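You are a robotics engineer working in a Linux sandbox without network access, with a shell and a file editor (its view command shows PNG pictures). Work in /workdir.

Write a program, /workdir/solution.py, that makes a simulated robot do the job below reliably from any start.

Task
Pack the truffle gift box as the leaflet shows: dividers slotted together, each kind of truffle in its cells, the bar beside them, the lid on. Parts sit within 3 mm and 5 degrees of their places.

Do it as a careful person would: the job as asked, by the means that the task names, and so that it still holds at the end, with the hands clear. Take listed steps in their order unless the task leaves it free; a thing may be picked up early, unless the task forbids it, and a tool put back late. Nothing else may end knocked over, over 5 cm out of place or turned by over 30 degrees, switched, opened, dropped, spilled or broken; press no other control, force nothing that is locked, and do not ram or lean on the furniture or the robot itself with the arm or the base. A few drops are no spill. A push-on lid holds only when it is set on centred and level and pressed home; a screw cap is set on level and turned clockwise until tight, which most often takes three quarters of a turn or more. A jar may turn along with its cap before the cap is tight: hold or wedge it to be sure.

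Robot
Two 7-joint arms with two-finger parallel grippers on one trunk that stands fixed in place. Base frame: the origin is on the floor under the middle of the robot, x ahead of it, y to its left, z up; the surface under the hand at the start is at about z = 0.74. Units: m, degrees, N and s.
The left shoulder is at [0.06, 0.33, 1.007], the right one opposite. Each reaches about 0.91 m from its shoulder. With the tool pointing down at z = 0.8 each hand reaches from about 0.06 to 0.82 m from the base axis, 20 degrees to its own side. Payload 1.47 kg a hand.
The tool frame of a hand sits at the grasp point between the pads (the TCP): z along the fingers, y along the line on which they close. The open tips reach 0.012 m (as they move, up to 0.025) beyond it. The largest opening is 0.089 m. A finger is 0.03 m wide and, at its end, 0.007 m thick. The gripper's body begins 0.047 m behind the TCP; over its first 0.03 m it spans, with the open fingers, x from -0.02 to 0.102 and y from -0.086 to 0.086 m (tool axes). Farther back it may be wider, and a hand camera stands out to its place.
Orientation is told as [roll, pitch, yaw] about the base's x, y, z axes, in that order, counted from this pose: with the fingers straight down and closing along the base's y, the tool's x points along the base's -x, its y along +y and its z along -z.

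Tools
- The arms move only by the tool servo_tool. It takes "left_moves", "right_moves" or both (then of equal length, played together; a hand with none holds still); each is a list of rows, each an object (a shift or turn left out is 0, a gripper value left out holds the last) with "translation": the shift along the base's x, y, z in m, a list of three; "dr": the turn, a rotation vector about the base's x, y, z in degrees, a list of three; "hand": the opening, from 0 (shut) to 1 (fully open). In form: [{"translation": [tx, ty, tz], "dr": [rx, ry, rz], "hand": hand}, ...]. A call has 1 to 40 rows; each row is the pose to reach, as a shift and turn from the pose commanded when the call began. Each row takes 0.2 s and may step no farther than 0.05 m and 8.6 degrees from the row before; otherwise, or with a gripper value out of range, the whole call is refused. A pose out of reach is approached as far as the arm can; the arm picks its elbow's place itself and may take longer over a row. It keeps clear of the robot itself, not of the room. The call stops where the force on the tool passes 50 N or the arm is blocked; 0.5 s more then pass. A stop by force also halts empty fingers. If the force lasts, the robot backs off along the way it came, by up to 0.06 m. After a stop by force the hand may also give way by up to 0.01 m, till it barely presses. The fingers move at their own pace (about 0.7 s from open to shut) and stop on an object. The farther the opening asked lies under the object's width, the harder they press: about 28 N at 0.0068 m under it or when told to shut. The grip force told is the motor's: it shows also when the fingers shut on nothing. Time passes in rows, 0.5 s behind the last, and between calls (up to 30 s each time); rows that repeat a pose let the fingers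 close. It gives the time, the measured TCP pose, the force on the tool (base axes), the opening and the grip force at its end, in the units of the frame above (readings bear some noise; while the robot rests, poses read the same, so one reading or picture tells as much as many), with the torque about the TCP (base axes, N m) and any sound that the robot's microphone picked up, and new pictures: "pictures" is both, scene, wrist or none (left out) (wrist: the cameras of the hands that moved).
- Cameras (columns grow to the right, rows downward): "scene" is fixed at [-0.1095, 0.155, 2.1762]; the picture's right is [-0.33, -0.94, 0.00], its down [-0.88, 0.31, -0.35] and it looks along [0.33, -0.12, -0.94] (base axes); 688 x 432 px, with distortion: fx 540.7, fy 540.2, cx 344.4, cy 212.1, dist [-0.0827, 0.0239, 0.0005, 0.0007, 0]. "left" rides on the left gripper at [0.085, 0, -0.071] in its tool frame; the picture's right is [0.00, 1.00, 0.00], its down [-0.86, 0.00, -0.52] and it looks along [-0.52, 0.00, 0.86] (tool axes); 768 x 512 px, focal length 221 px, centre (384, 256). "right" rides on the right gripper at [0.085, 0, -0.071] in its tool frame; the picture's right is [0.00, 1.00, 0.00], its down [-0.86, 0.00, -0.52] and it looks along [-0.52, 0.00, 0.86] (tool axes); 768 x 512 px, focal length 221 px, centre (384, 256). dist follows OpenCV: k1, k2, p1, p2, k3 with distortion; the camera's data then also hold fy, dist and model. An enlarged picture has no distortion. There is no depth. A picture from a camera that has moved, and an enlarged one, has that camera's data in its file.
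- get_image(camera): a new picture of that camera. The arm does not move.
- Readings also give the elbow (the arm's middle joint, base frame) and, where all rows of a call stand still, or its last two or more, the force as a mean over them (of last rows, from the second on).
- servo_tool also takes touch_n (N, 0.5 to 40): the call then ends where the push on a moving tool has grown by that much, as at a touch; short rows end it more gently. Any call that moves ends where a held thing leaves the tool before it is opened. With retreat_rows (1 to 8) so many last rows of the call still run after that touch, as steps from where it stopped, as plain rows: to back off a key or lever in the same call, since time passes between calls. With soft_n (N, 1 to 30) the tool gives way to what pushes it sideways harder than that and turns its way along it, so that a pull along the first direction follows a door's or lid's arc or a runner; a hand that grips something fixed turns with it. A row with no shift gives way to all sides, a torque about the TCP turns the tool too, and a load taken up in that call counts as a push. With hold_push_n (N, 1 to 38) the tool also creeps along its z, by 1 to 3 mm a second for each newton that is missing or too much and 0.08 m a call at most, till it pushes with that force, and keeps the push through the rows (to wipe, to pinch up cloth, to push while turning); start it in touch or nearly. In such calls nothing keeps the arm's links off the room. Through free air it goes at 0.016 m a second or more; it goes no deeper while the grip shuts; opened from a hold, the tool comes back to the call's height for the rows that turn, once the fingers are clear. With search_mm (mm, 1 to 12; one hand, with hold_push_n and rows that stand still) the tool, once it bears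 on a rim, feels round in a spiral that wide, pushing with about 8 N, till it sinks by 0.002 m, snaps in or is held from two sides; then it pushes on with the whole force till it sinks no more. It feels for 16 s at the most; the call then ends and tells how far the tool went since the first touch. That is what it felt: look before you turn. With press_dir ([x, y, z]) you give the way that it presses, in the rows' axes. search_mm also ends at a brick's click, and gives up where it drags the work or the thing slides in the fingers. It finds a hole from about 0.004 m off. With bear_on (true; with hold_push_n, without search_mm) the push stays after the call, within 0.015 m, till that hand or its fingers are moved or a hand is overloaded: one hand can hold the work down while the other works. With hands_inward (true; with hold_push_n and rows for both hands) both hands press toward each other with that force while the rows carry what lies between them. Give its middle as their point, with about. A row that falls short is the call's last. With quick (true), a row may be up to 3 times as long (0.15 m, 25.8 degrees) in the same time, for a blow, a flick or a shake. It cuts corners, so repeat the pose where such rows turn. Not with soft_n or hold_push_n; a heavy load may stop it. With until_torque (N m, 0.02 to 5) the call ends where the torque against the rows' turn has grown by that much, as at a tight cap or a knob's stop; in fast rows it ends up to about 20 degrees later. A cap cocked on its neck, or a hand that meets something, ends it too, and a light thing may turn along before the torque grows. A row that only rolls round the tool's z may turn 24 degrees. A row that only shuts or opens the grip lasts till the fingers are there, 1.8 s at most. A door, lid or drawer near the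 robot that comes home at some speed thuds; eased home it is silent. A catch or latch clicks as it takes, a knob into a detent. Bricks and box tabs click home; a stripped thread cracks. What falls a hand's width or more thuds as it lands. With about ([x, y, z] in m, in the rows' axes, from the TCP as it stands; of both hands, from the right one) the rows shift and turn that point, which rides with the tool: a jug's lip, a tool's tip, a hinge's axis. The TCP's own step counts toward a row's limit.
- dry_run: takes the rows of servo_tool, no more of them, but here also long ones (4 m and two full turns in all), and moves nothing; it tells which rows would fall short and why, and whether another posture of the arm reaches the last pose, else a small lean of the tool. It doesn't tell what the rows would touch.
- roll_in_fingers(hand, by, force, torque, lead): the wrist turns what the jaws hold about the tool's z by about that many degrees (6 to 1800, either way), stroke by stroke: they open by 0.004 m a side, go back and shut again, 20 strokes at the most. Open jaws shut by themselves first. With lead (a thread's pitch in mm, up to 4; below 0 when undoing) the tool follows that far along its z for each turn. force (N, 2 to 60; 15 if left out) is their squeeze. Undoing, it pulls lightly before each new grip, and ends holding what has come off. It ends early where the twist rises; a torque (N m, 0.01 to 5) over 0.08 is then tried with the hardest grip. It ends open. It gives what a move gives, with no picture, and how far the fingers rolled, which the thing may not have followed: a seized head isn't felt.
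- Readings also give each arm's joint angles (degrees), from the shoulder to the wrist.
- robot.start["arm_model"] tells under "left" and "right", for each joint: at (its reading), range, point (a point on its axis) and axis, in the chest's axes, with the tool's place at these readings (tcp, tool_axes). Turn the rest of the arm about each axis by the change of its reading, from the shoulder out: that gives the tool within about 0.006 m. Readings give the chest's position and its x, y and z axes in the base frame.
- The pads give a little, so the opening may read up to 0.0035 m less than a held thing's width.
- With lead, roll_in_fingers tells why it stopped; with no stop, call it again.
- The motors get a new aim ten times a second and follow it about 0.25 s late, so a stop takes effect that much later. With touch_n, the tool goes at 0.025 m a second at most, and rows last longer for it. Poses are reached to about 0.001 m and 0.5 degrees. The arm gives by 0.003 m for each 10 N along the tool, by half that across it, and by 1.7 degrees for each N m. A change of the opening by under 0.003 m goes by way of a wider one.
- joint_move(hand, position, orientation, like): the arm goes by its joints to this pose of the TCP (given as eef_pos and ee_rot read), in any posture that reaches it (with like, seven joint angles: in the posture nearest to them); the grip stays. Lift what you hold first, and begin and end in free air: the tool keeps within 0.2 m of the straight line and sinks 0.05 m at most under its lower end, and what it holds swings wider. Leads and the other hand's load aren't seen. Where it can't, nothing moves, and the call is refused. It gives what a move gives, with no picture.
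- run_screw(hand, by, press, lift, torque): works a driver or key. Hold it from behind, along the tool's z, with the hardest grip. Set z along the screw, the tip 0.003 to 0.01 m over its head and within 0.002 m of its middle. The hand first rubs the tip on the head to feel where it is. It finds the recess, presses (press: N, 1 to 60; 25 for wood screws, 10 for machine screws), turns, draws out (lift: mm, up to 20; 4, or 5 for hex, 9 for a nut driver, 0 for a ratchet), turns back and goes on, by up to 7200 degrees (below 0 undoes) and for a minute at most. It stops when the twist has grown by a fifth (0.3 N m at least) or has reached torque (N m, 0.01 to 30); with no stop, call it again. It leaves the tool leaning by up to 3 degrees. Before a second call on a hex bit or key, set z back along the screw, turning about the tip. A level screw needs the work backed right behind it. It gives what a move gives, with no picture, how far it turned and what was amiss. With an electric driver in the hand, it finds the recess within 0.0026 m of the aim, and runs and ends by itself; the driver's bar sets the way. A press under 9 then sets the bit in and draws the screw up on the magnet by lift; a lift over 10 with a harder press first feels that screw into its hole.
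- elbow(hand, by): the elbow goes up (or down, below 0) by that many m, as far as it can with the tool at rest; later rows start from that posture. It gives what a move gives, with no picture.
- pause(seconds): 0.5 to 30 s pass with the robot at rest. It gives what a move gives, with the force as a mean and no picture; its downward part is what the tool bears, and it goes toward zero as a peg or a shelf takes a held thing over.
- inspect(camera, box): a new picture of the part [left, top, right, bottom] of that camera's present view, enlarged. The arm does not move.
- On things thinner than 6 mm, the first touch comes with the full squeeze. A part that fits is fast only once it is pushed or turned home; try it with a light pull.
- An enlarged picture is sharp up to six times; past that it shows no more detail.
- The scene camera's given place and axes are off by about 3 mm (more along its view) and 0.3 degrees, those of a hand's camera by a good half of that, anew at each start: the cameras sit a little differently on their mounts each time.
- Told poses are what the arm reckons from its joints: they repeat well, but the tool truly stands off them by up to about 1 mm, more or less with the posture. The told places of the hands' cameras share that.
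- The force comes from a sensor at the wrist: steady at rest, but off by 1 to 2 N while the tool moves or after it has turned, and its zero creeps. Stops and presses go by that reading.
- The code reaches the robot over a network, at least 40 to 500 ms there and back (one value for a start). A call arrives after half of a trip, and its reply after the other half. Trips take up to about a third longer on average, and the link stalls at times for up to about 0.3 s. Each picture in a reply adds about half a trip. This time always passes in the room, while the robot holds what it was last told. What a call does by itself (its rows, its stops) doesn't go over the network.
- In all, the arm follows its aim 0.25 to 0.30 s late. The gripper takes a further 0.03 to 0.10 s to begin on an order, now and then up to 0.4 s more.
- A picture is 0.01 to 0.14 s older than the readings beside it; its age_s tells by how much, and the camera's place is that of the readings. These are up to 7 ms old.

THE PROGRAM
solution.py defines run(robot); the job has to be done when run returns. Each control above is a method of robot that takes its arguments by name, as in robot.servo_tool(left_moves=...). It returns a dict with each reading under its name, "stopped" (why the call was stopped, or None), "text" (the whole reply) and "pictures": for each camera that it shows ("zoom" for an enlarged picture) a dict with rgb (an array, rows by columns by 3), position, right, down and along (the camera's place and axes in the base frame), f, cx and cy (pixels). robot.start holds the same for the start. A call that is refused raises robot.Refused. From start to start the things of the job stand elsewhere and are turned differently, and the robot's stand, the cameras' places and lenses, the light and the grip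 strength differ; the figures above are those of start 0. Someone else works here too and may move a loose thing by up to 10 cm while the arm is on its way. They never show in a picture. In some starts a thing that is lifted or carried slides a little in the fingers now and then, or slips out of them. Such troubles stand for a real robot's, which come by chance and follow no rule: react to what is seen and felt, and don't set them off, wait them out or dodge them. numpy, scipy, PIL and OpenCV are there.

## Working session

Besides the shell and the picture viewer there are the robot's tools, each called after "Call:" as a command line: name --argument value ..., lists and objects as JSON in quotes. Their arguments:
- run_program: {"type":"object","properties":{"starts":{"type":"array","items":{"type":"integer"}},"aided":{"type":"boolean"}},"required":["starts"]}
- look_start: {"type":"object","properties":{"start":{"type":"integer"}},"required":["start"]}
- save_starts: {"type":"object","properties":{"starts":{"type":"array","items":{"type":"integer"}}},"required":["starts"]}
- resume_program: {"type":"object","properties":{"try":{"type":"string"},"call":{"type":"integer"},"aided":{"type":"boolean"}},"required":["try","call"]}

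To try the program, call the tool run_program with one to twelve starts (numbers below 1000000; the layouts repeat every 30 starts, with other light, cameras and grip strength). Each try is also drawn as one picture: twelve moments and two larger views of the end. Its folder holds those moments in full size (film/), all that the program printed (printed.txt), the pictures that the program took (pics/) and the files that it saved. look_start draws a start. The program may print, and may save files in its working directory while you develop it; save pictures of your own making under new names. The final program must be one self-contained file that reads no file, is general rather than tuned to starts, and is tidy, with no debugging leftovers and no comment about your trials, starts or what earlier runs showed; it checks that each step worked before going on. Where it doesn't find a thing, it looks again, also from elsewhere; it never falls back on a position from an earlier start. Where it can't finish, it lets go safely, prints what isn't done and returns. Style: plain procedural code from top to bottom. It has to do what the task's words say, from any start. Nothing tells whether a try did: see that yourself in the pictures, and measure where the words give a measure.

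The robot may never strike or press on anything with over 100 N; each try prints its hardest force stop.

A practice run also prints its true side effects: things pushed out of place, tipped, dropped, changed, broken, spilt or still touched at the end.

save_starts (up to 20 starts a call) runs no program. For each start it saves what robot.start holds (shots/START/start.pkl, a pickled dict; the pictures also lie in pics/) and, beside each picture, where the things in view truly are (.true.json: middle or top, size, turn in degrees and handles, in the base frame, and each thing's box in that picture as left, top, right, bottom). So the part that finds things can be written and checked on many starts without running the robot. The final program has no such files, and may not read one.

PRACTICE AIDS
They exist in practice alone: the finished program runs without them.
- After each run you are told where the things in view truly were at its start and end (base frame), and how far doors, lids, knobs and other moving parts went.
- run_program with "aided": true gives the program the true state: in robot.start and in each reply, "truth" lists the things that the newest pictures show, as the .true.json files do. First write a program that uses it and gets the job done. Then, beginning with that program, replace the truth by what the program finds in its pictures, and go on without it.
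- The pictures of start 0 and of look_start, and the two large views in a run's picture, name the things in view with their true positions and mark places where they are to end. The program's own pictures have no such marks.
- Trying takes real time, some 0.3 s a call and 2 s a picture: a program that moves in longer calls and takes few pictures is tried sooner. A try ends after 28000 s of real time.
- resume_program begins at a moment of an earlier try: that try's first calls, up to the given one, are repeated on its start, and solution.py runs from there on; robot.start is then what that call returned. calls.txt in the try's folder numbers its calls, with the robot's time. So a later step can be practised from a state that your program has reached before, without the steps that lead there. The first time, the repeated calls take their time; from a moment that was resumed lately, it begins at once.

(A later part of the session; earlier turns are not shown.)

View /workdir/runs/002_start1/pics/000_scene.png

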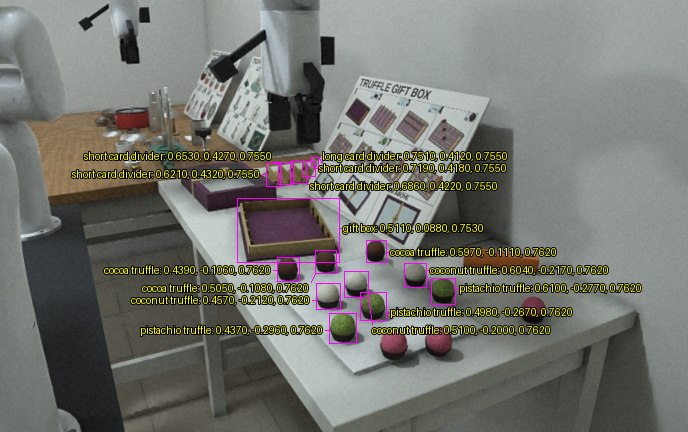

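```bash
cd /workdir; mkdir -p view tools; cat > tools/montage.py <<'E'
import sys, cv2, numpy as np
def montage(files, out, cols=3, w=640, labels=None):
    ims=[]
    for i,f in enumerate(files):
        im=cv2.imread(f) if isinstance(f,str) else f
        im=cv2.resize(im,(w,int(im.shape[0]*w/im.shape[1])),interpolation=cv2.INTER_AREA if w<im.shape[1] else cv2.INTER_CUBIC)
        cv2.putText(im,labels[i] if labels else (f[-32:] if isinstance(f,str) else str(i)),(4,14),0,0.5,(0,255,255),1)
        ims.append(im)
    h=max(i.shape[0] for i in ims)
    ims=[np.pad(i,((0,h-i.shape[0]),(0,0),(0,0))) for i in ims]
    while len(ims)%cols: ims.append(np.zeros_like(ims[0]))
    cv2.imwrite(out,np.vstack([np.hstack(ims[r:r+cols]) for r in range(0,len(ims),cols)]))
if __name__=='__main__':
    montage(sys.argv[4:],sys.argv[1],int(sys.argv[2]),int(sys.argv[3]))
E
python3 tools/montage.py view/m0.png 3 640 $(for i in $(seq 0 11); do echo shots/$i/pics/000_scene.png; done)
python3 tools/montage.py view/m1.png 3 640 $(for i in $(seq 12 20); do echo shots/$i/pics/000_scene.png; done)
python3 tools/montage.py view/m2.png 3 640 $(for i in $(seq 21 29); do echo shots/$i/pics/000_scene.png; done)
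python3 - <<'E'
import json,pickle
for s in range(30):
    d=pickle.load(open(f'shots/{s}/start.pkl','rb'))
    T={}
    for c in ('scene','left','right'):
        for t in json.load(open(f'shots/{s}/pics/000_{c}.true.json'))['things']:
            T[(t['name'],tuple(t['centre']))]=t
    print('==',s,'L',d['left_eef_pos'],'R',d['right_eef_pos'],'cam',d['pictures']['scene']['position'],d['pictures']['scene']['f'], d['pictures']['left']['f'],d['pictures']['left']['rgb'].shape, 'chest',d['chest position'])
    for k,t in sorted(T.items()):
        if 'truffle' in k[0]: continue
        if 'divider' in k[0]: print('   ',k[0][:5],t['centre'],t['yaw'],t['size'],end=';')
        else: print('\n   ',k[0],t['centre'],t['size'],t['yaw'],t['foot_top_z'],end=';')
    print()
E
```

```text
== 0 L [0.4856, 0.222, 0.9992] R [0.4145, -0.2064, 1.0481] cam [-0.1095  0.155   2.1762] 540.7 220.7 (512, 768, 3) chest [0.0, 0.0002, 1.0069]

    gift box [0.428, 0.042, 0.753] [0.246, 0.162, 0.027] -92.0 [0.74, 0.767];    long  [0.654, 0.339, 0.755] -71.0 [0.201, 0.003, 0.02];    long  [0.685, 0.349, 0.755] -71.0 [0.201, 0.003, 0.02];    short [0.529, 0.298, 0.755] -71.0 [0.142, 0.003, 0.02];    short [0.56, 0.308, 0.755] -71.0 [0.142, 0.003, 0.02];    short [0.591, 0.319, 0.755] -71.0 [0.142, 0.003, 0.02];    short [0.623, 0.329, 0.755] -71.0 [0.142, 0.003, 0.02];
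== 1 L [0.3303, 0.625, 1.044] R [0.4376, -0.1503, 0.9907] cam [ 0.1606 -0.8213  1.1301] 540.7 220.7 (512, 768, 3) chest [-0.0001, 0.0001, 1.007]

    gift box [0.511, 0.088, 0.753] [0.246, 0.162, 0.027] -104.0 [0.74, 0.767];    long  [0.751, 0.412, 0.755] -98.0 [0.201, 0.003, 0.02];    long  [0.784, 0.408, 0.755] -98.0 [0.201, 0.003, 0.02];    short [0.621, 0.432, 0.755] -98.0 [0.142, 0.003, 0.02];    short [0.653, 0.427, 0.755] -98.0 [0.142, 0.003, 0.02];    short [0.686, 0.422, 0.755] -98.0 [0.142, 0.003, 0.02];    short [0.719, 0.418, 0.755] -98.0 [0.142, 0.003, 0.02];
== 2 L [0.4214, 0.192, 1.0631] R [0.4088, -0.2178, 1.0845] cam [0.0399 0.376  2.1824] 540.7 220.7 (512, 768, 3) chest [0.0001, -0.0001, 1.0069]

    gift box [0.489, 0.024, 0.753] [0.246, 0.162, 0.027] -84.0 [0.74, 0.767];    long  [0.738, 0.373, 0.755] -86.0 [0.201, 0.003, 0.02];    long  [0.771, 0.375, 0.755] -86.0 [0.201, 0.003, 0.02];    short [0.606, 0.364, 0.755] -86.0 [0.142, 0.003, 0.02];    short [0.639, 0.366, 0.755] -86.0 [0.142, 0.003, 0.02];    short [0.672, 0.369, 0.755] -86.0 [0.142, 0.003, 0.02];    short [0.705, 0.371, 0.755] -86.0 [0.142, 0.003, 0.02];
== 3 L [0.3853, 0.2567, 1.0861] R [0.4369, -0.1529, 1.0056] cam [-0.0942  0.8561  1.3104] 540.7 220.7 (512, 768, 3) chest [-0.0, -0.0001, 1.0069]

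    gift box [0.401, 0.095, 0.753] [0.246, 0.162, 0.027] 3.0 [0.74, 0.767];    long  [0.634, 0.408, 0.755] -89.0 [0.201, 0.003, 0.02];    long  [0.667, 0.409, 0.755] -89.0 [0.201, 0.003, 0.02];    short [0.502, 0.406, 0.755] -89.0 [0.142, 0.003, 0.02];    short [0.535, 0.406, 0.755] -89.0 [0.142, 0.003, 0.02];    short [0.568, 0.407, 0.755] -89.0 [0.142, 0.003, 0.02];    short [0.601, 0.408, 0.755] -89.0 [0.142, 0.003, 0.02];
== 4 L [0.4338, 0.1605, 1.0005] R [0.4331, -0.2595, 1.0518] cam [-0.1561 -0.52    1.6294] 540.7 220.7 (512, 768, 3) chest [0.0002, 0.0001, 1.007]

    gift box [0.431, 0.003, 0.753] [0.246, 0.162, 0.027] -86.0 [0.74, 0.767];    long  [0.675, 0.377, 0.755] -81.0 [0.201, 0.003, 0.02];    long  [0.708, 0.382, 0.755] -81.0 [0.201, 0.003, 0.02];    short [0.544, 0.358, 0.755] -81.0 [0.142, 0.003, 0.02];    short [0.577, 0.363, 0.755] -81.0 [0.142, 0.003, 0.02];    short [0.61, 0.368, 0.755] -81.0 [0.142, 0.003, 0.02];    short [0.642, 0.373, 0.755] -81.0 [0.142, 0.003, 0.02];
== 5 L [0.4327, 0.1644, 1.0506] R [0.4215, -0.1915, 1.0289] cam [-0.1294 -0.8048  1.1158] 540.7 220.7 (512, 768, 3) chest [-0.0001, -0.0, 1.0069]

    gift box [0.391, 0.03, 0.753] [0.246, 0.162, 0.027] 77.0 [0.74, 0.767];    long  [0.651, 0.34, 0.755] -77.0 [0.201, 0.003, 0.02];    long  [0.683, 0.348, 0.755] -77.0 [0.201, 0.003, 0.02];    short [0.522, 0.312, 0.755] -77.0 [0.142, 0.003, 0.02];    short [0.554, 0.319, 0.755] -77.0 [0.142, 0.003, 0.02];    short [0.587, 0.327, 0.755] -77.0 [0.142, 0.003, 0.02];    short [0.619, 0.334, 0.755] -77.0 [0.142, 0.003, 0.02];
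== 6 L [0.3751, 0.1123, 1.0818] R [0.5365, -0.2186, 0.9921] cam [ 0.1166 -0.0547  1.885 ] 540.7 220.7 (512, 768, 3) chest [-0.0001, -0.0001, 1.007]

    gift box [0.484, -0.005, 0.753] [0.246, 0.162, 0.027] -91.0 [0.74, 0.767];    long  [0.694, 0.381, 0.755] -97.0 [0.201, 0.003, 0.02];    long  [0.726, 0.377, 0.755] -97.0 [0.201, 0.003, 0.02];    short [0.563, 0.398, 0.755] -97.0 [0.142, 0.003, 0.02];    short [0.595, 0.394, 0.755] -97.0 [0.142, 0.003, 0.02];    short [0.628, 0.39, 0.755] -97.0 [0.142, 0.003, 0.02];    short [0.661, 0.386, 0.755] -97.0 [0.142, 0.003, 0.02];
== 7 L [0.3343, 0.6221, 1.0126] R [0.4383, -0.1482, 1.0147] cam [ 0.2445 -0.6862  1.4901] 421.9 220.7 (512, 768, 3) chest [-0.0001, -0.0001, 1.0071]

    gift box [0.525, 0.092, 0.753] [0.246, 0.162, 0.027] -95.0 [0.74, 0.767];    long  [0.812, 0.39, 0.755] -94.0 [0.201, 0.003, 0.02];    long  [0.845, 0.388, 0.755] -94.0 [0.201, 0.003, 0.02];    short [0.68, 0.399, 0.755] -94.0 [0.142, 0.003, 0.02];    short [0.713, 0.397, 0.755] -94.0 [0.142, 0.003, 0.02];    short [0.746, 0.395, 0.755] -94.0 [0.142, 0.003, 0.02];    short [0.779, 0.393, 0.755] -94.0 [0.142, 0.003, 0.02];
== 8 L [0.4124, 0.3014, 1.0847] R [0.4623, -0.0221, 1.0451] cam [-0.1006  0.9304  1.2359] 540.7 220.7 (512, 768, 3) chest [-0.0001, -0.0, 1.0069]

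    gift box [0.46, 0.193, 0.753] [0.246, 0.162, 0.027] -81.0 [0.74, 0.767];    long  [0.716, 0.537, 0.755] -101.0 [0.201, 0.003, 0.02];    long  [0.749, 0.531, 0.755] -101.0 [0.201, 0.003, 0.02];    short [0.587, 0.564, 0.755] -101.0 [0.142, 0.003, 0.02];    short [0.619, 0.557, 0.755] -101.0 [0.142, 0.003, 0.02];    short [0.652, 0.551, 0.755] -101.0 [0.142, 0.003, 0.02];    short [0.684, 0.544, 0.755] -101.0 [0.142, 0.003, 0.02];
== 9 L [0.4892, 0.2131, 0.9948] R [0.4217, -0.1911, 1.0598] cam [-6.0000e-04  1.7320e-01  2.2164e+00] 540.7 220.7 (512, 768, 3) chest [-0.0001, 0.0002, 1.007]

    gift box [0.517, 0.026, 0.753] [0.246, 0.162, 0.027] -95.0 [0.74, 0.767];    long  [0.729, 0.377, 0.755] -95.0 [0.201, 0.003, 0.02];    long  [0.762, 0.374, 0.755] -95.0 [0.201, 0.003, 0.02];    short [0.598, 0.389, 0.755] -95.0 [0.142, 0.003, 0.02];    short [0.631, 0.386, 0.755] -95.0 [0.142, 0.003, 0.02];    short [0.664, 0.383, 0.755] -95.0 [0.142, 0.003, 0.02];    short [0.697, 0.381, 0.755] -95.0 [0.142, 0.003, 0.02];
== 10 L [0.4297, 0.1723, 1.0497] R [0.5481, -0.2801, 1.0147] cam [ 0.0732 -0.0738  1.9011] 540.7 220.7 (512, 768, 3) chest [0.0002, 0.0001, 1.0071]

    gift box [0.402, 0.019, 0.753] [0.246, 0.162, 0.027] -109.0 [0.74, 0.767];    long  [0.625, 0.367, 0.755] -92.0 [0.201, 0.003, 0.02];    long  [0.658, 0.365, 0.755] -92.0 [0.201, 0.003, 0.02];    short [0.494, 0.372, 0.755] -92.0 [0.142, 0.003, 0.02];    short [0.527, 0.371, 0.755] -92.0 [0.142, 0.003, 0.02];    short [0.56, 0.37, 0.755] -92.0 [0.142, 0.003, 0.02];    short [0.593, 0.369, 0.755] -92.0 [0.142, 0.003, 0.02];
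== 11 L [0.4623, 0.43, 1.0558] R [0.453, -0.0955, 1.0068] cam [0.0529 0.0723 1.8853] 540.7 220.7 (512, 768, 3) chest [0.0, 0.0, 1.0069]

    gift box [0.433, 0.165, 0.753] [0.246, 0.162, 0.027] -90.0 [0.74, 0.767];    long  [0.681, 0.501, 0.755] -91.0 [0.201, 0.003, 0.02];    long  [0.714, 0.501, 0.755] -91.0 [0.201, 0.003, 0.02];    short [0.549, 0.503, 0.755] -91.0 [0.142, 0.003, 0.02];    short [0.582, 0.502, 0.755] -91.0 [0.142, 0.003, 0.02];    short [0.615, 0.502, 0.755] -91.0 [0.142, 0.003, 0.02];    short [0.648, 0.502, 0.755] -91.0 [0.142, 0.003, 0.02];
== 12 L [0.4423, 0.136, 1.0387] R [0.4311, -0.1691, 1.0461] cam [0.0396 0.1795 2.1821] 540.7 220.7 (512, 768, 3) chest [-0.0001, 0.0, 1.0072]

    gift box [0.511, 0.044, 0.753] [0.246, 0.162, 0.027] -86.0 [0.74, 0.767];    long  [0.776, 0.352, 0.755] -90.0 [0.201, 0.003, 0.02];    long  [0.809, 0.351, 0.755] -90.0 [0.201, 0.003, 0.02];    short [0.644, 0.353, 0.755] -90.0 [0.142, 0.003, 0.02];    short [0.677, 0.353, 0.755] -90.0 [0.142, 0.003, 0.02];    short [0.71, 0.353, 0.755] -90.0 [0.142, 0.003, 0.02];    short [0.743, 0.352, 0.755] -90.0 [0.142, 0.003, 0.02];
== 13 L [0.5451, 0.3275, 1.0224] R [0.445, -0.1276, 0.9837] cam [-0.1053  0.0919  2.1938] 540.7 220.7 (512, 768, 3) chest [-0.0001, -0.0001, 1.007]

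    gift box [0.463, 0.121, 0.753] [0.246, 0.162, 0.027] -95.0 [0.74, 0.767];    long  [0.676, 0.458, 0.755] -85.0 [0.201, 0.003, 0.02];    long  [0.709, 0.461, 0.755] -85.0 [0.201, 0.003, 0.02];    short [0.544, 0.447, 0.755] -85.0 [0.142, 0.003, 0.02];    short [0.577, 0.45, 0.755] -85.0 [0.142, 0.003, 0.02];    short [0.61, 0.453, 0.755] -85.0 [0.142, 0.003, 0.02];    short [0.643, 0.456, 0.755] -85.0 [0.142, 0.003, 0.02];
== 14 L [0.5523, 0.3262, 1.0093] R [0.4268, -0.18, 1.0792] cam [-0.5383  1.0201  2.0434] 540.7 220.7 (512, 768, 3) chest [-0.0002, -0.0001, 1.0071]

    gift box [0.389, 0.056, 0.753] [0.246, 0.162, 0.027] 98.0 [0.74, 0.767];    long  [0.649, 0.408, 0.755] -83.0 [0.201, 0.003, 0.02];    long  [0.682, 0.412, 0.755] -83.0 [0.201, 0.003, 0.02];    short [0.518, 0.392, 0.755] -83.0 [0.142, 0.003, 0.02];    short [0.551, 0.396, 0.755] -83.0 [0.142, 0.003, 0.02];    short [0.583, 0.4, 0.755] -83.0 [0.142, 0.003, 0.02];    short [0.616, 0.404, 0.755] -83.0 [0.142, 0.003, 0.02];
== 15 L [0.4359, 0.28, 1.0447] R [0.4343, -0.1608, 1.0325] cam [-0.0252  0.2633  2.1621] 540.7 220.7 (512, 768, 3) chest [-0.0001, -0.0, 1.007]

    gift box [0.424, 0.073, 0.753] [0.246, 0.162, 0.027] -90.0 [0.74, 0.767];    long  [0.64, 0.406, 0.755] -102.0 [0.201, 0.003, 0.02];    long  [0.673, 0.399, 0.755] -102.0 [0.201, 0.003, 0.02];    short [0.512, 0.435, 0.755] -102.0 [0.142, 0.003, 0.02];    short [0.544, 0.428, 0.755] -102.0 [0.142, 0.003, 0.02];    short [0.576, 0.421, 0.755] -102.0 [0.142, 0.003, 0.02];    short [0.608, 0.414, 0.755] -102.0 [0.142, 0.003, 0.02];
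== 16 L [0.3637, 0.1448, 1.0853] R [0.4367, -0.1514, 1.0566] cam [-0.1244 -0.7913  1.2108] 540.7 220.7 (512, 768, 3) chest [0.0001, 0.0001, 1.0071]

    gift box [0.454, 0.044, 0.753] [0.246, 0.162, 0.027] -89.0 [0.74, 0.767];    long  [0.701, 0.364, 0.755] -106.0 [0.201, 0.003, 0.02];    long  [0.733, 0.354, 0.755] -106.0 [0.201, 0.003, 0.02];    short [0.575, 0.401, 0.755] -106.0 [0.142, 0.003, 0.02];    short [0.606, 0.392, 0.755] -106.0 [0.142, 0.003, 0.02];    short [0.638, 0.383, 0.755] -106.0 [0.142, 0.003, 0.02];    short [0.67, 0.374, 0.755] -106.0 [0.142, 0.003, 0.02];
== 17 L [0.4299, 0.1718, 0.9972] R [0.4702, -0.2384, 0.9863] cam [-0.0299  0.7833  1.4458] 528.9 220.7 (512, 768, 3) chest [0.0002, -0.0001, 1.0068]

    gift box [0.408, 0.022, 0.753] [0.246, 0.162, 0.027] -78.0 [0.74, 0.767];    long  [0.645, 0.345, 0.755] -84.0 [0.201, 0.003, 0.02];    long  [0.678, 0.348, 0.755] -84.0 [0.201, 0.003, 0.02];    short [0.514, 0.331, 0.755] -84.0 [0.142, 0.003, 0.02];    short [0.547, 0.335, 0.755] -84.0 [0.142, 0.003, 0.02];    short [0.579, 0.338, 0.755] -84.0 [0.142, 0.003, 0.02];    short [0.612, 0.342, 0.755] -84.0 [0.142, 0.003, 0.02];
== 18 L [0.3803, 0.2638, 1.0718] R [0.3875, -0.0597, 1.0493] cam [ 0.0858 -0.8138  1.2279] 532.2 220.7 (512, 768, 3) chest [-0.0, 0.0, 1.0071]

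    gift box [0.48, 0.129, 0.753] [0.246, 0.162, 0.027] -85.0 [0.74, 0.767];    long  [0.731, 0.471, 0.755] -91.0 [0.201, 0.003, 0.02];    long  [0.764, 0.471, 0.755] -91.0 [0.201, 0.003, 0.02];    short [0.599, 0.473, 0.755] -91.0 [0.142, 0.003, 0.02];    short [0.632, 0.473, 0.755] -91.0 [0.142, 0.003, 0.02];    short [0.665, 0.472, 0.755] -91.0 [0.142, 0.003, 0.02];    short [0.698, 0.472, 0.755] -91.0 [0.142, 0.003, 0.02];
== 19 L [0.44, 0.3021, 1.0551] R [0.444, -0.1306, 1.0554] cam [0.1284 0.9359 1.4115] 540.7 220.7 (512, 768, 3) chest [0.0002, 0.0001, 1.0071]

    gift box [0.546, 0.081, 0.753] [0.246, 0.162, 0.027] 180.0 [0.74, 0.767];    long  [0.779, 0.492, 0.755] -92.0 [0.201, 0.003, 0.02];    long  [0.812, 0.49, 0.755] -92.0 [0.201, 0.003, 0.02];    short [0.647, 0.498, 0.755] -92.0 [0.142, 0.003, 0.02];    short [0.68, 0.497, 0.755] -92.0 [0.142, 0.003, 0.02];    short [0.713, 0.495, 0.755] -92.0 [0.142, 0.003, 0.02];    short [0.746, 0.494, 0.755] -92.0 [0.142, 0.003, 0.02];
== 20 L [0.4128, 0.2089, 1.0462] R [0.4404, -0.1423, 1.0368] cam [0.1798 0.2915 1.8543] 460.0 220.7 (512, 768, 3) chest [0.0001, -0.0001, 1.0069]

    gift box [0.529, 0.106, 0.753] [0.246, 0.162, 0.027] -90.0 [0.74, 0.767];    long  [0.769, 0.404, 0.755] -105.0 [0.201, 0.003, 0.02];    long  [0.801, 0.395, 0.755] -105.0 [0.201, 0.003, 0.02];    short [0.642, 0.44, 0.755] -105.0 [0.142, 0.003, 0.02];    short [0.674, 0.431, 0.755] -105.0 [0.142, 0.003, 0.02];    short [0.705, 0.422, 0.755] -105.0 [0.142, 0.003, 0.02];    short [0.737, 0.414, 0.755] -105.0 [0.142, 0.003, 0.02];
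== 21 L [0.4423, 0.6767, 1.0256] R [0.4891, -0.2666, 0.978] cam [0.1621 0.2993 1.9098] 484.2 220.7 (512, 768, 3) chest [0.0, 0.0001, 1.007]

    gift box [0.554, 0.043, 0.753] [0.246, 0.162, 0.027] -82.0 [0.74, 0.767];    long  [0.819, 0.371, 0.755] -75.0 [0.201, 0.003, 0.02];    long  [0.85, 0.379, 0.755] -75.0 [0.201, 0.003, 0.02];    short [0.691, 0.337, 0.755] -75.0 [0.142, 0.003, 0.02];    short [0.723, 0.346, 0.755] -75.0 [0.142, 0.003, 0.02];    short [0.755, 0.354, 0.755] -75.0 [0.142, 0.003, 0.02];    short [0.786, 0.363, 0.755] -75.0 [0.142, 0.003, 0.02];
== 22 L [0.3555, 0.6005, 1.0441] R [0.4244, -0.1853, 1.0066] cam [0.2002 0.263  1.8713] 494.2 220.7 (512, 768, 3) chest [-0.0001, 0.0001, 1.007]

    gift box [0.553, 0.037, 0.753] [0.246, 0.162, 0.027] -99.0 [0.74, 0.767];    long  [0.815, 0.374, 0.755] -88.0 [0.201, 0.003, 0.02];    long  [0.848, 0.376, 0.755] -88.0 [0.201, 0.003, 0.02];    short [0.683, 0.37, 0.755] -88.0 [0.142, 0.003, 0.02];    short [0.716, 0.371, 0.755] -88.0 [0.142, 0.003, 0.02];    short [0.749, 0.372, 0.755] -88.0 [0.142, 0.003, 0.02];    short [0.782, 0.374, 0.755] -88.0 [0.142, 0.003, 0.02];
== 23 L [0.3806, 0.2634, 1.0852] R [0.4528, -0.0963, 0.9873] cam [0.0519 1.024  1.1389] 540.7 220.7 (512, 768, 3) chest [0.0001, -0.0001, 1.0069]

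    gift box [0.398, 0.123, 0.753] [0.246, 0.162, 0.027] -87.0 [0.74, 0.767];    long  [0.627, 0.475, 0.755] -88.0 [0.201, 0.003, 0.02];    long  [0.66, 0.477, 0.755] -88.0 [0.201, 0.003, 0.02];    short [0.495, 0.47, 0.755] -88.0 [0.142, 0.003, 0.02];    short [0.528, 0.472, 0.755] -88.0 [0.142, 0.003, 0.02];    short [0.561, 0.473, 0.755] -88.0 [0.142, 0.003, 0.02];    short [0.594, 0.474, 0.755] -88.0 [0.142, 0.003, 0.02];
== 24 L [0.4045, 0.2248, 1.0569] R [0.4871, -0.1899, 0.9907] cam [-0.163   1.1263  1.4557] 540.7 220.7 (512, 768, 3) chest [-0.0, -0.0001, 1.007]

    gift box [0.468, 0.068, 0.753] [0.246, 0.162, 0.027] -83.0 [0.74, 0.767];    long  [0.716, 0.403, 0.755] -96.0 [0.201, 0.003, 0.02];    long  [0.749, 0.399, 0.755] -96.0 [0.201, 0.003, 0.02];    short [0.585, 0.418, 0.755] -96.0 [0.142, 0.003, 0.02];    short [0.618, 0.415, 0.755] -96.0 [0.142, 0.003, 0.02];    short [0.651, 0.411, 0.755] -96.0 [0.142, 0.003, 0.02];    short [0.684, 0.407, 0.755] -96.0 [0.142, 0.003, 0.02];
== 25 L [0.4353, 0.1586, 1.0418] R [0.4455, -0.233, 1.0616] cam [-0.2996 -1.1258  1.255 ] 540.7 220.7 (512, 768, 3) chest [-0.0001, -0.0001, 1.007]

    gift box [0.422, 0.025, 0.753] [0.246, 0.162, 0.027] 104.0 [0.74, 0.767];    long  [0.621, 0.354, 0.755] -99.0 [0.201, 0.003, 0.02];    long  [0.654, 0.349, 0.755] -99.0 [0.201, 0.003, 0.02];    short [0.491, 0.376, 0.755] -99.0 [0.142, 0.003, 0.02];    short [0.523, 0.371, 0.755] -99.0 [0.142, 0.003, 0.02];    short [0.556, 0.366, 0.755] -99.0 [0.142, 0.003, 0.02];    short [0.589, 0.36, 0.755] -99.0 [0.142, 0.003, 0.02];
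== 26 L [0.4228, 0.1893, 1.0644] R [0.4321, -0.1652, 1.0136] cam [0.0707 0.8585 1.4069] 472.0 220.7 (512, 768, 3) chest [-0.0002, -0.0001, 1.0068]

    gift box [0.476, 0.082, 0.753] [0.246, 0.162, 0.027] -86.0 [0.74, 0.767];    long  [0.693, 0.408, 0.755] -107.0 [0.201, 0.003, 0.02];    long  [0.725, 0.398, 0.755] -107.0 [0.201, 0.003, 0.02];    short [0.567, 0.448, 0.755] -107.0 [0.142, 0.003, 0.02];    short [0.599, 0.438, 0.755] -107.0 [0.142, 0.003, 0.02];    short [0.63, 0.428, 0.755] -107.0 [0.142, 0.003, 0.02];    short [0.662, 0.419, 0.755] -107.0 [0.142, 0.003, 0.02];
== 27 L [0.3986, 0.3037, 1.0485] R [0.381, -0.0903, 1.0682] cam [-0.0068  0.8062  1.4205] 498.6 220.7 (512, 768, 3) chest [0.0, 0.0001, 1.007]

    gift box [0.487, 0.123, 0.753] [0.246, 0.162, 0.027] -83.0 [0.74, 0.767];    long  [0.764, 0.475, 0.755] -105.0 [0.201, 0.003, 0.02];    long  [0.796, 0.467, 0.755] -105.0 [0.201, 0.003, 0.02];    short [0.637, 0.509, 0.755] -105.0 [0.142, 0.003, 0.02];    short [0.669, 0.501, 0.755] -105.0 [0.142, 0.003, 0.02];    short [0.701, 0.493, 0.755] -105.0 [0.142, 0.003, 0.02];    short [0.733, 0.484, 0.755] -105.0 [0.142, 0.003, 0.02];
== 28 L [0.4913, 0.2099, 0.9947] R [0.4464, -0.1229, 1.0512] cam [ 0.0799 -0.6715  1.5328] 501.7 220.7 (512, 768, 3) chest [-0.0001, -0.0001, 1.0071]

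    gift box [0.452, 0.053, 0.753] [0.246, 0.162, 0.027] -99.0 [0.74, 0.767];    long  [0.708, 0.414, 0.755] -80.0 [0.201, 0.003, 0.02];    long  [0.741, 0.42, 0.755] -80.0 [0.201, 0.003, 0.02];    short [0.578, 0.392, 0.755] -80.0 [0.142, 0.003, 0.02];    short [0.61, 0.398, 0.755] -80.0 [0.142, 0.003, 0.02];    short [0.643, 0.403, 0.755] -80.0 [0.142, 0.003, 0.02];    short [0.675, 0.409, 0.755] -80.0 [0.142, 0.003, 0.02];
== 29 L [0.3917, 0.2458, 1.0854] R [0.4536, -0.0928, 1.0152] cam [0.1083 1.0076 1.0929] 540.7 220.7 (512, 768, 3) chest [-0.0, -0.0, 1.007]

    gift box [0.443, 0.084, 0.753] [0.246, 0.162, 0.027] -109.0 [0.74, 0.767];    long  [0.724, 0.406, 0.755] -83.0 [0.201, 0.003, 0.02];    long  [0.757, 0.41, 0.755] -83.0 [0.201, 0.003, 0.02];    short [0.593, 0.391, 0.755] -83.0 [0.142, 0.003, 0.02];    short [0.626, 0.395, 0.755] -83.0 [0.142, 0.003, 0.02];    short [0.659, 0.399, 0.755] -83.0 [0.142, 0.003, 0.02];    short [0.691, 0.403, 0.755] -83.0 [0.142, 0.003, 0.02];
```

View /workdir/view/m0.png

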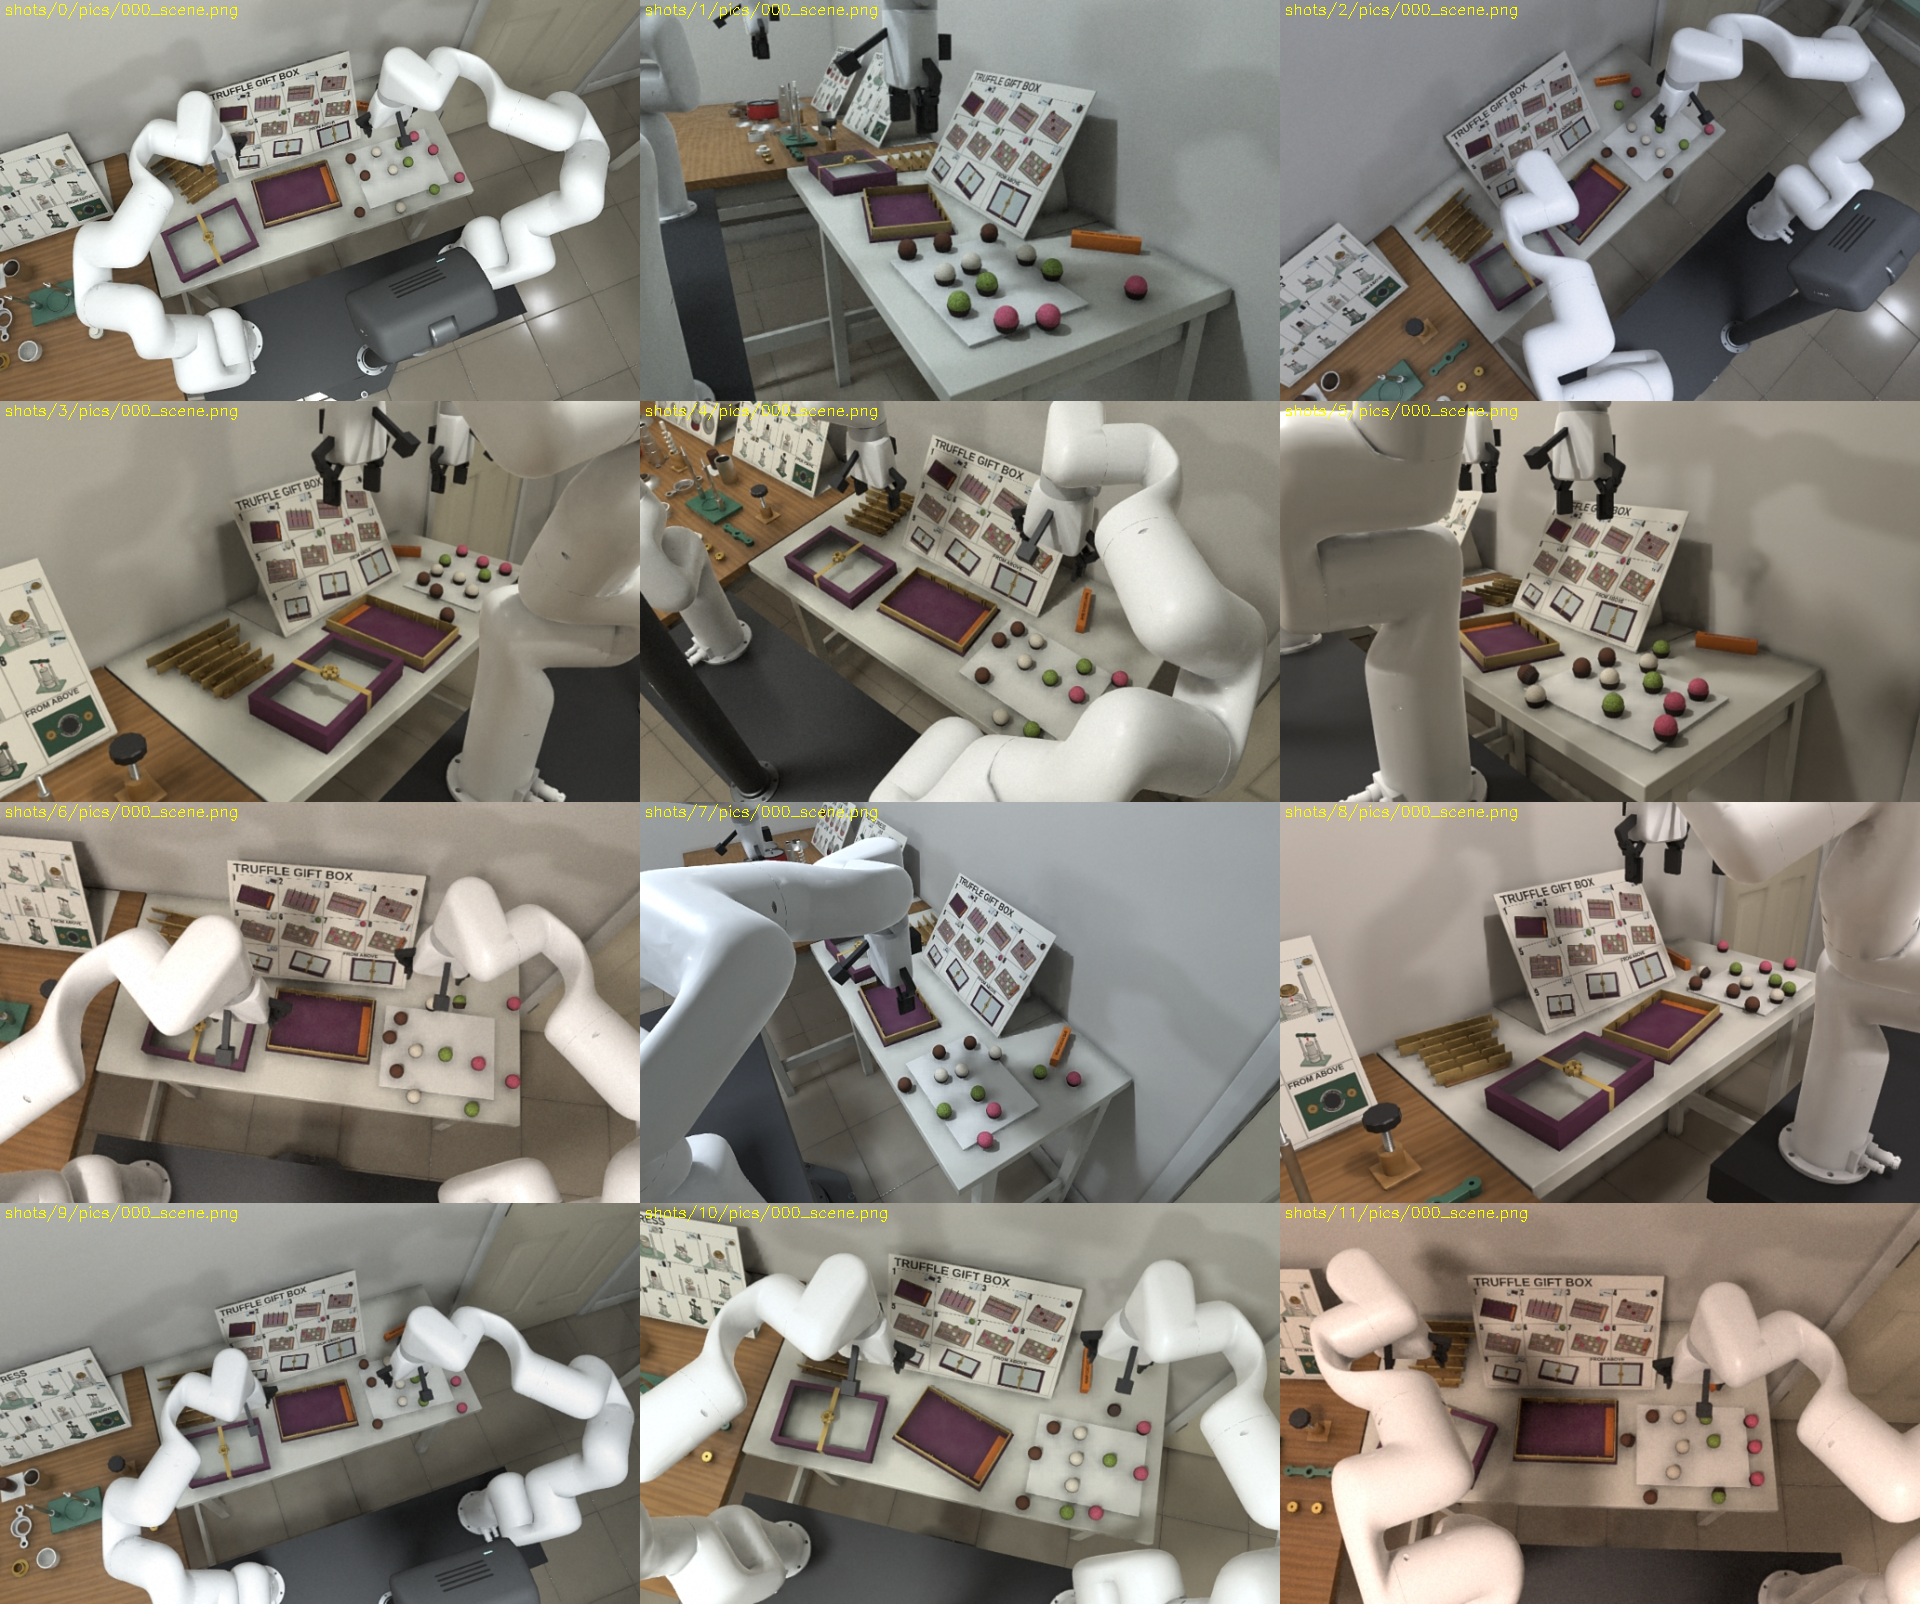

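View /workdir/view/m1.png

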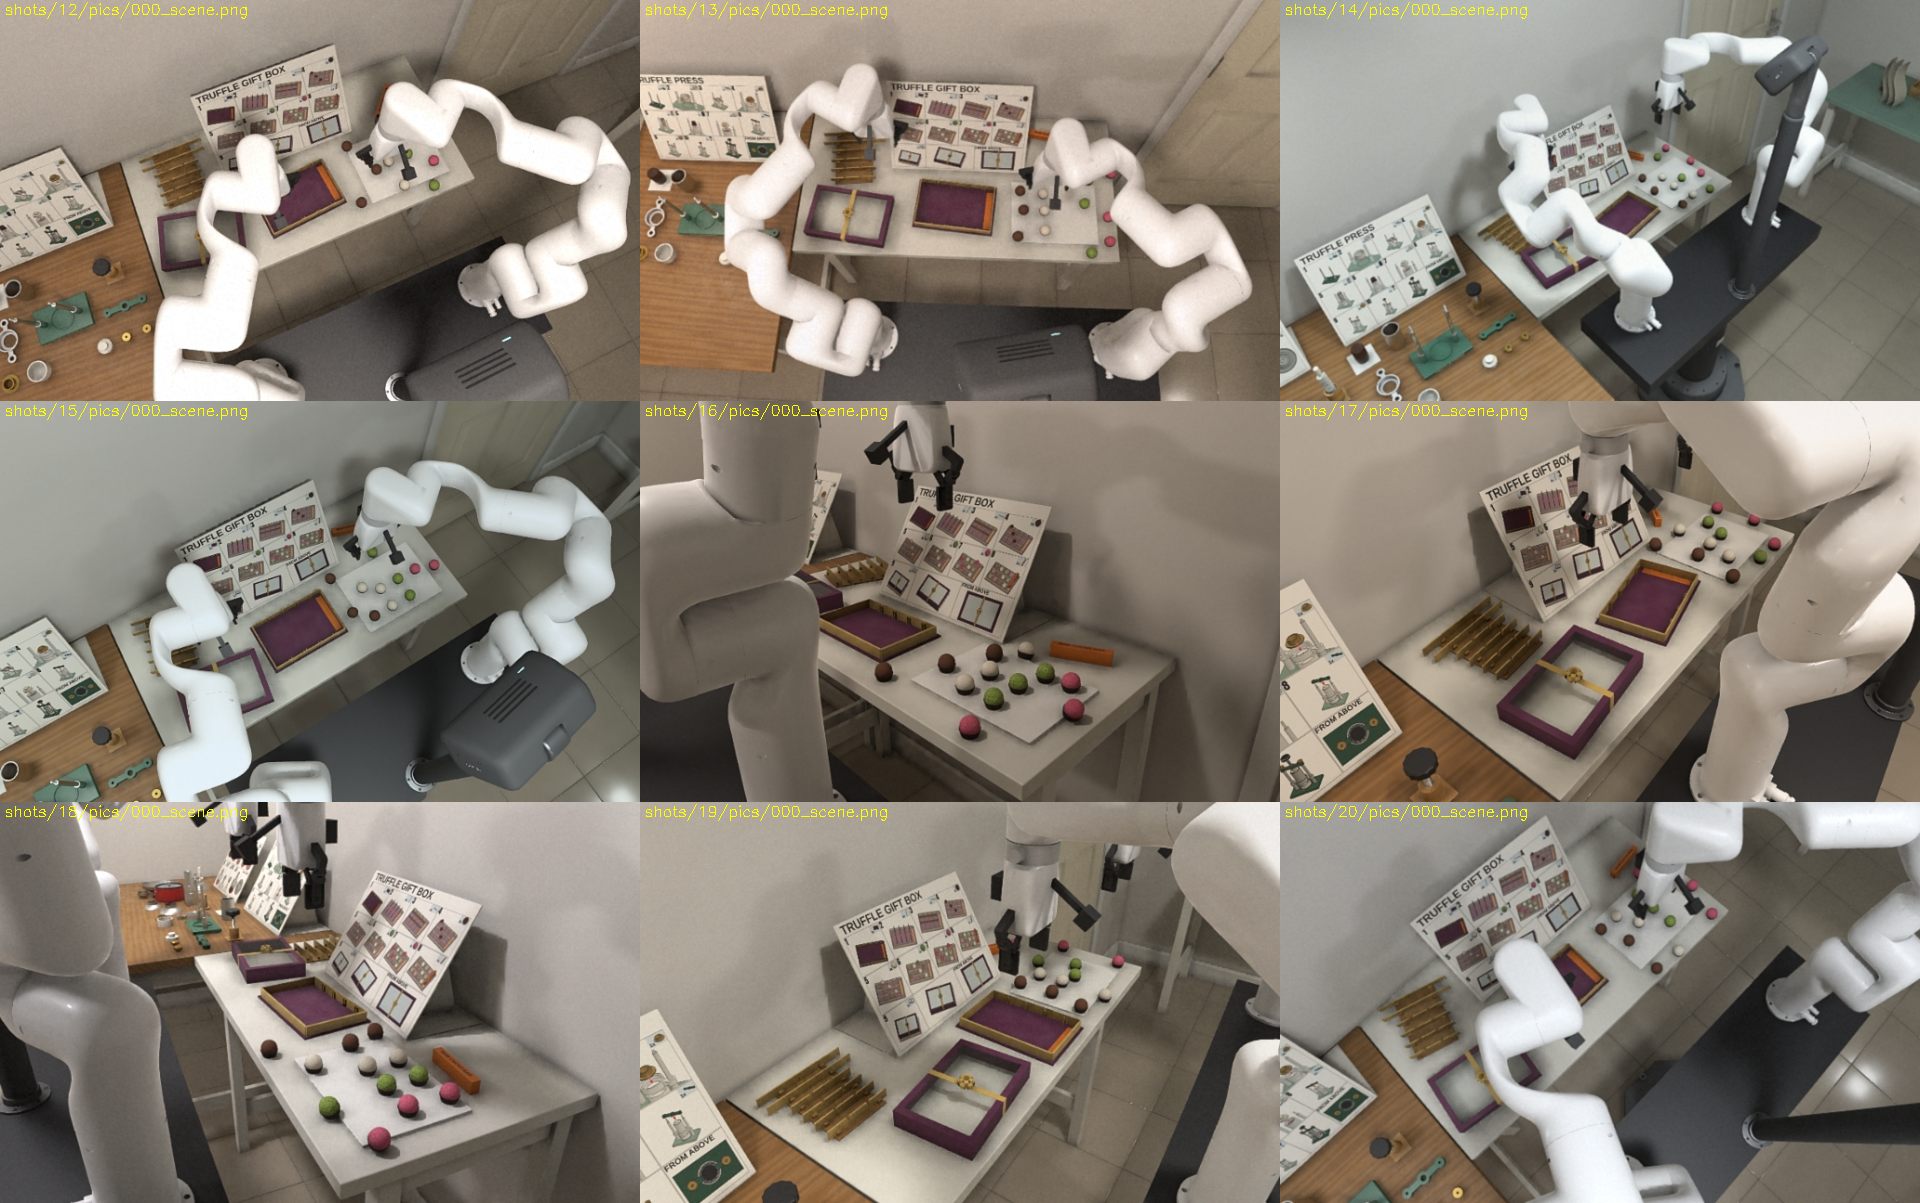

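View /workdir/view/m2.png

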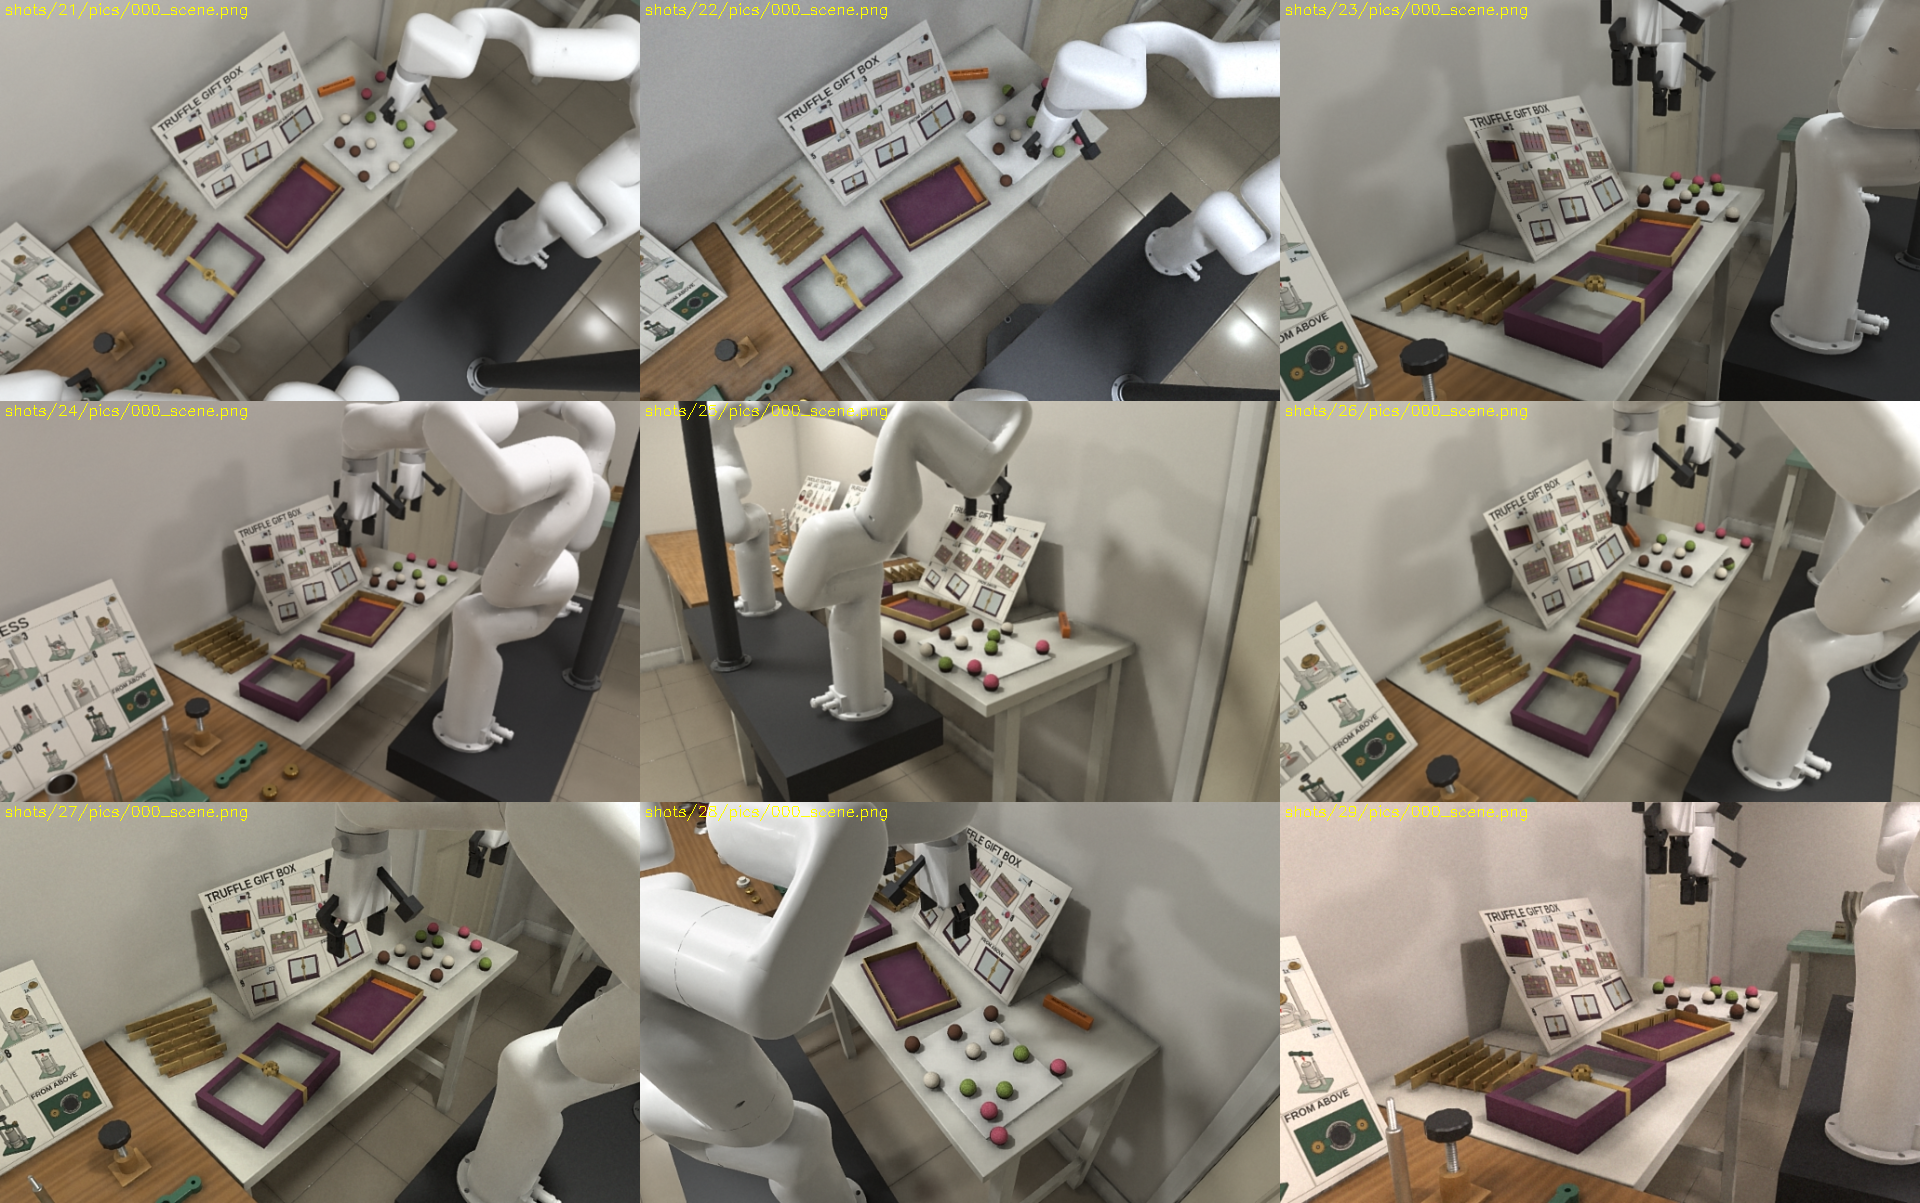

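```bash
cd /workdir; cat > tools/base.py <<'E'
import json, pickle
import numpy as np, cv2
from scipy.spatial.transform import Rotation as Rot
R0=np.diag([-1.,1.,-1.])
class S: pass
st=S()
def begin(robot):
    st.robot=robot; st.last=robot.start
def call(name,**k):
    r=getattr(st.robot,name)(**k)
    if 'left_eef_pos' in r: st.last=r
    return r
def pos(h): return np.array(st.last[h+'_eef_pos'])
def rot(h): return Rot.from_euler('xyz',st.last[h+'_ee_rot'],degrees=True)
def rows_to(h,p,rpy=None,hand=None,step=0.04,astep=7):
    d=np.array(p)-pos(h)
    rv=np.zeros(3) if rpy is None else (Rot.from_euler('xyz',rpy,degrees=True)*rot(h).inv()).as_rotvec(degrees=True)
    n=max(1,int(np.ceil(max(np.linalg.norm(d)/step,np.linalg.norm(rv)/astep))))
    rows=[]
    for i in range(1,n+1):
        r={'translation':(d*i/n).tolist(),'dr':(rv*i/n).tolist()}
        if hand is not None: r['hand']=hand
        rows.append(r)
    return rows
def move(h,p,rpy=None,hand=None,step=0.04,**k):
    rows=rows_to(h,p,rpy,hand,step); rows.append(rows[-1])
    r=call('servo_tool',**{h+'_moves':rows},**k)
    print(h,np.round(p,4),'->',r[h+'_eef_pos'],r[h+'_ee_rot'],r[h+'_wrist_force'],r[h+'_width'],r['stopped'])
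    return r
E
cat tools/base.py > solution.py; cat >> solution.py <<'E'
def run(robot):
    begin(robot)
    print(json.dumps(robot.start.get('truth')))
    move('left',[0.45,0.40,1.0],[0,0,0])
    r=move('right',[0.40,0.03,1.05],[0,-25,0],pictures='wrist')
    print(r['text'])
    print(r.keys())
    r=call('inspect',camera='right',box=[230,90,540,296]); print(r['text']); print(r.keys()); print({k:v for k,v in r['pictures']['zoom'].items() if k!='rgb'}, r['pictures']['zoom']['rgb'].shape)
    r=move('right',[0.52,0.04,0.88],[0,0,0],pictures='wrist')
    r=move('right',[0.43,0.04,0.88],[0,0,0],pictures='wrist')
    r=move('right',[0.43,-0.25,0.95],[0,0,0],pictures='wrist')
    print(json.dumps(r.get('truth')))
    r=move('left',[0.62,0.33,0.88],[0,0,0],pictures='wrist')
    r=move('left',[0.38,0.33,0.90],[0,0,0],pictures='wrist')
    print(json.dumps(r.get('truth')))
E
sed -i 's/r=move(.right.,\[0.52,0.04,0.88\].*//' solution.py
```

```text
(no output)
```

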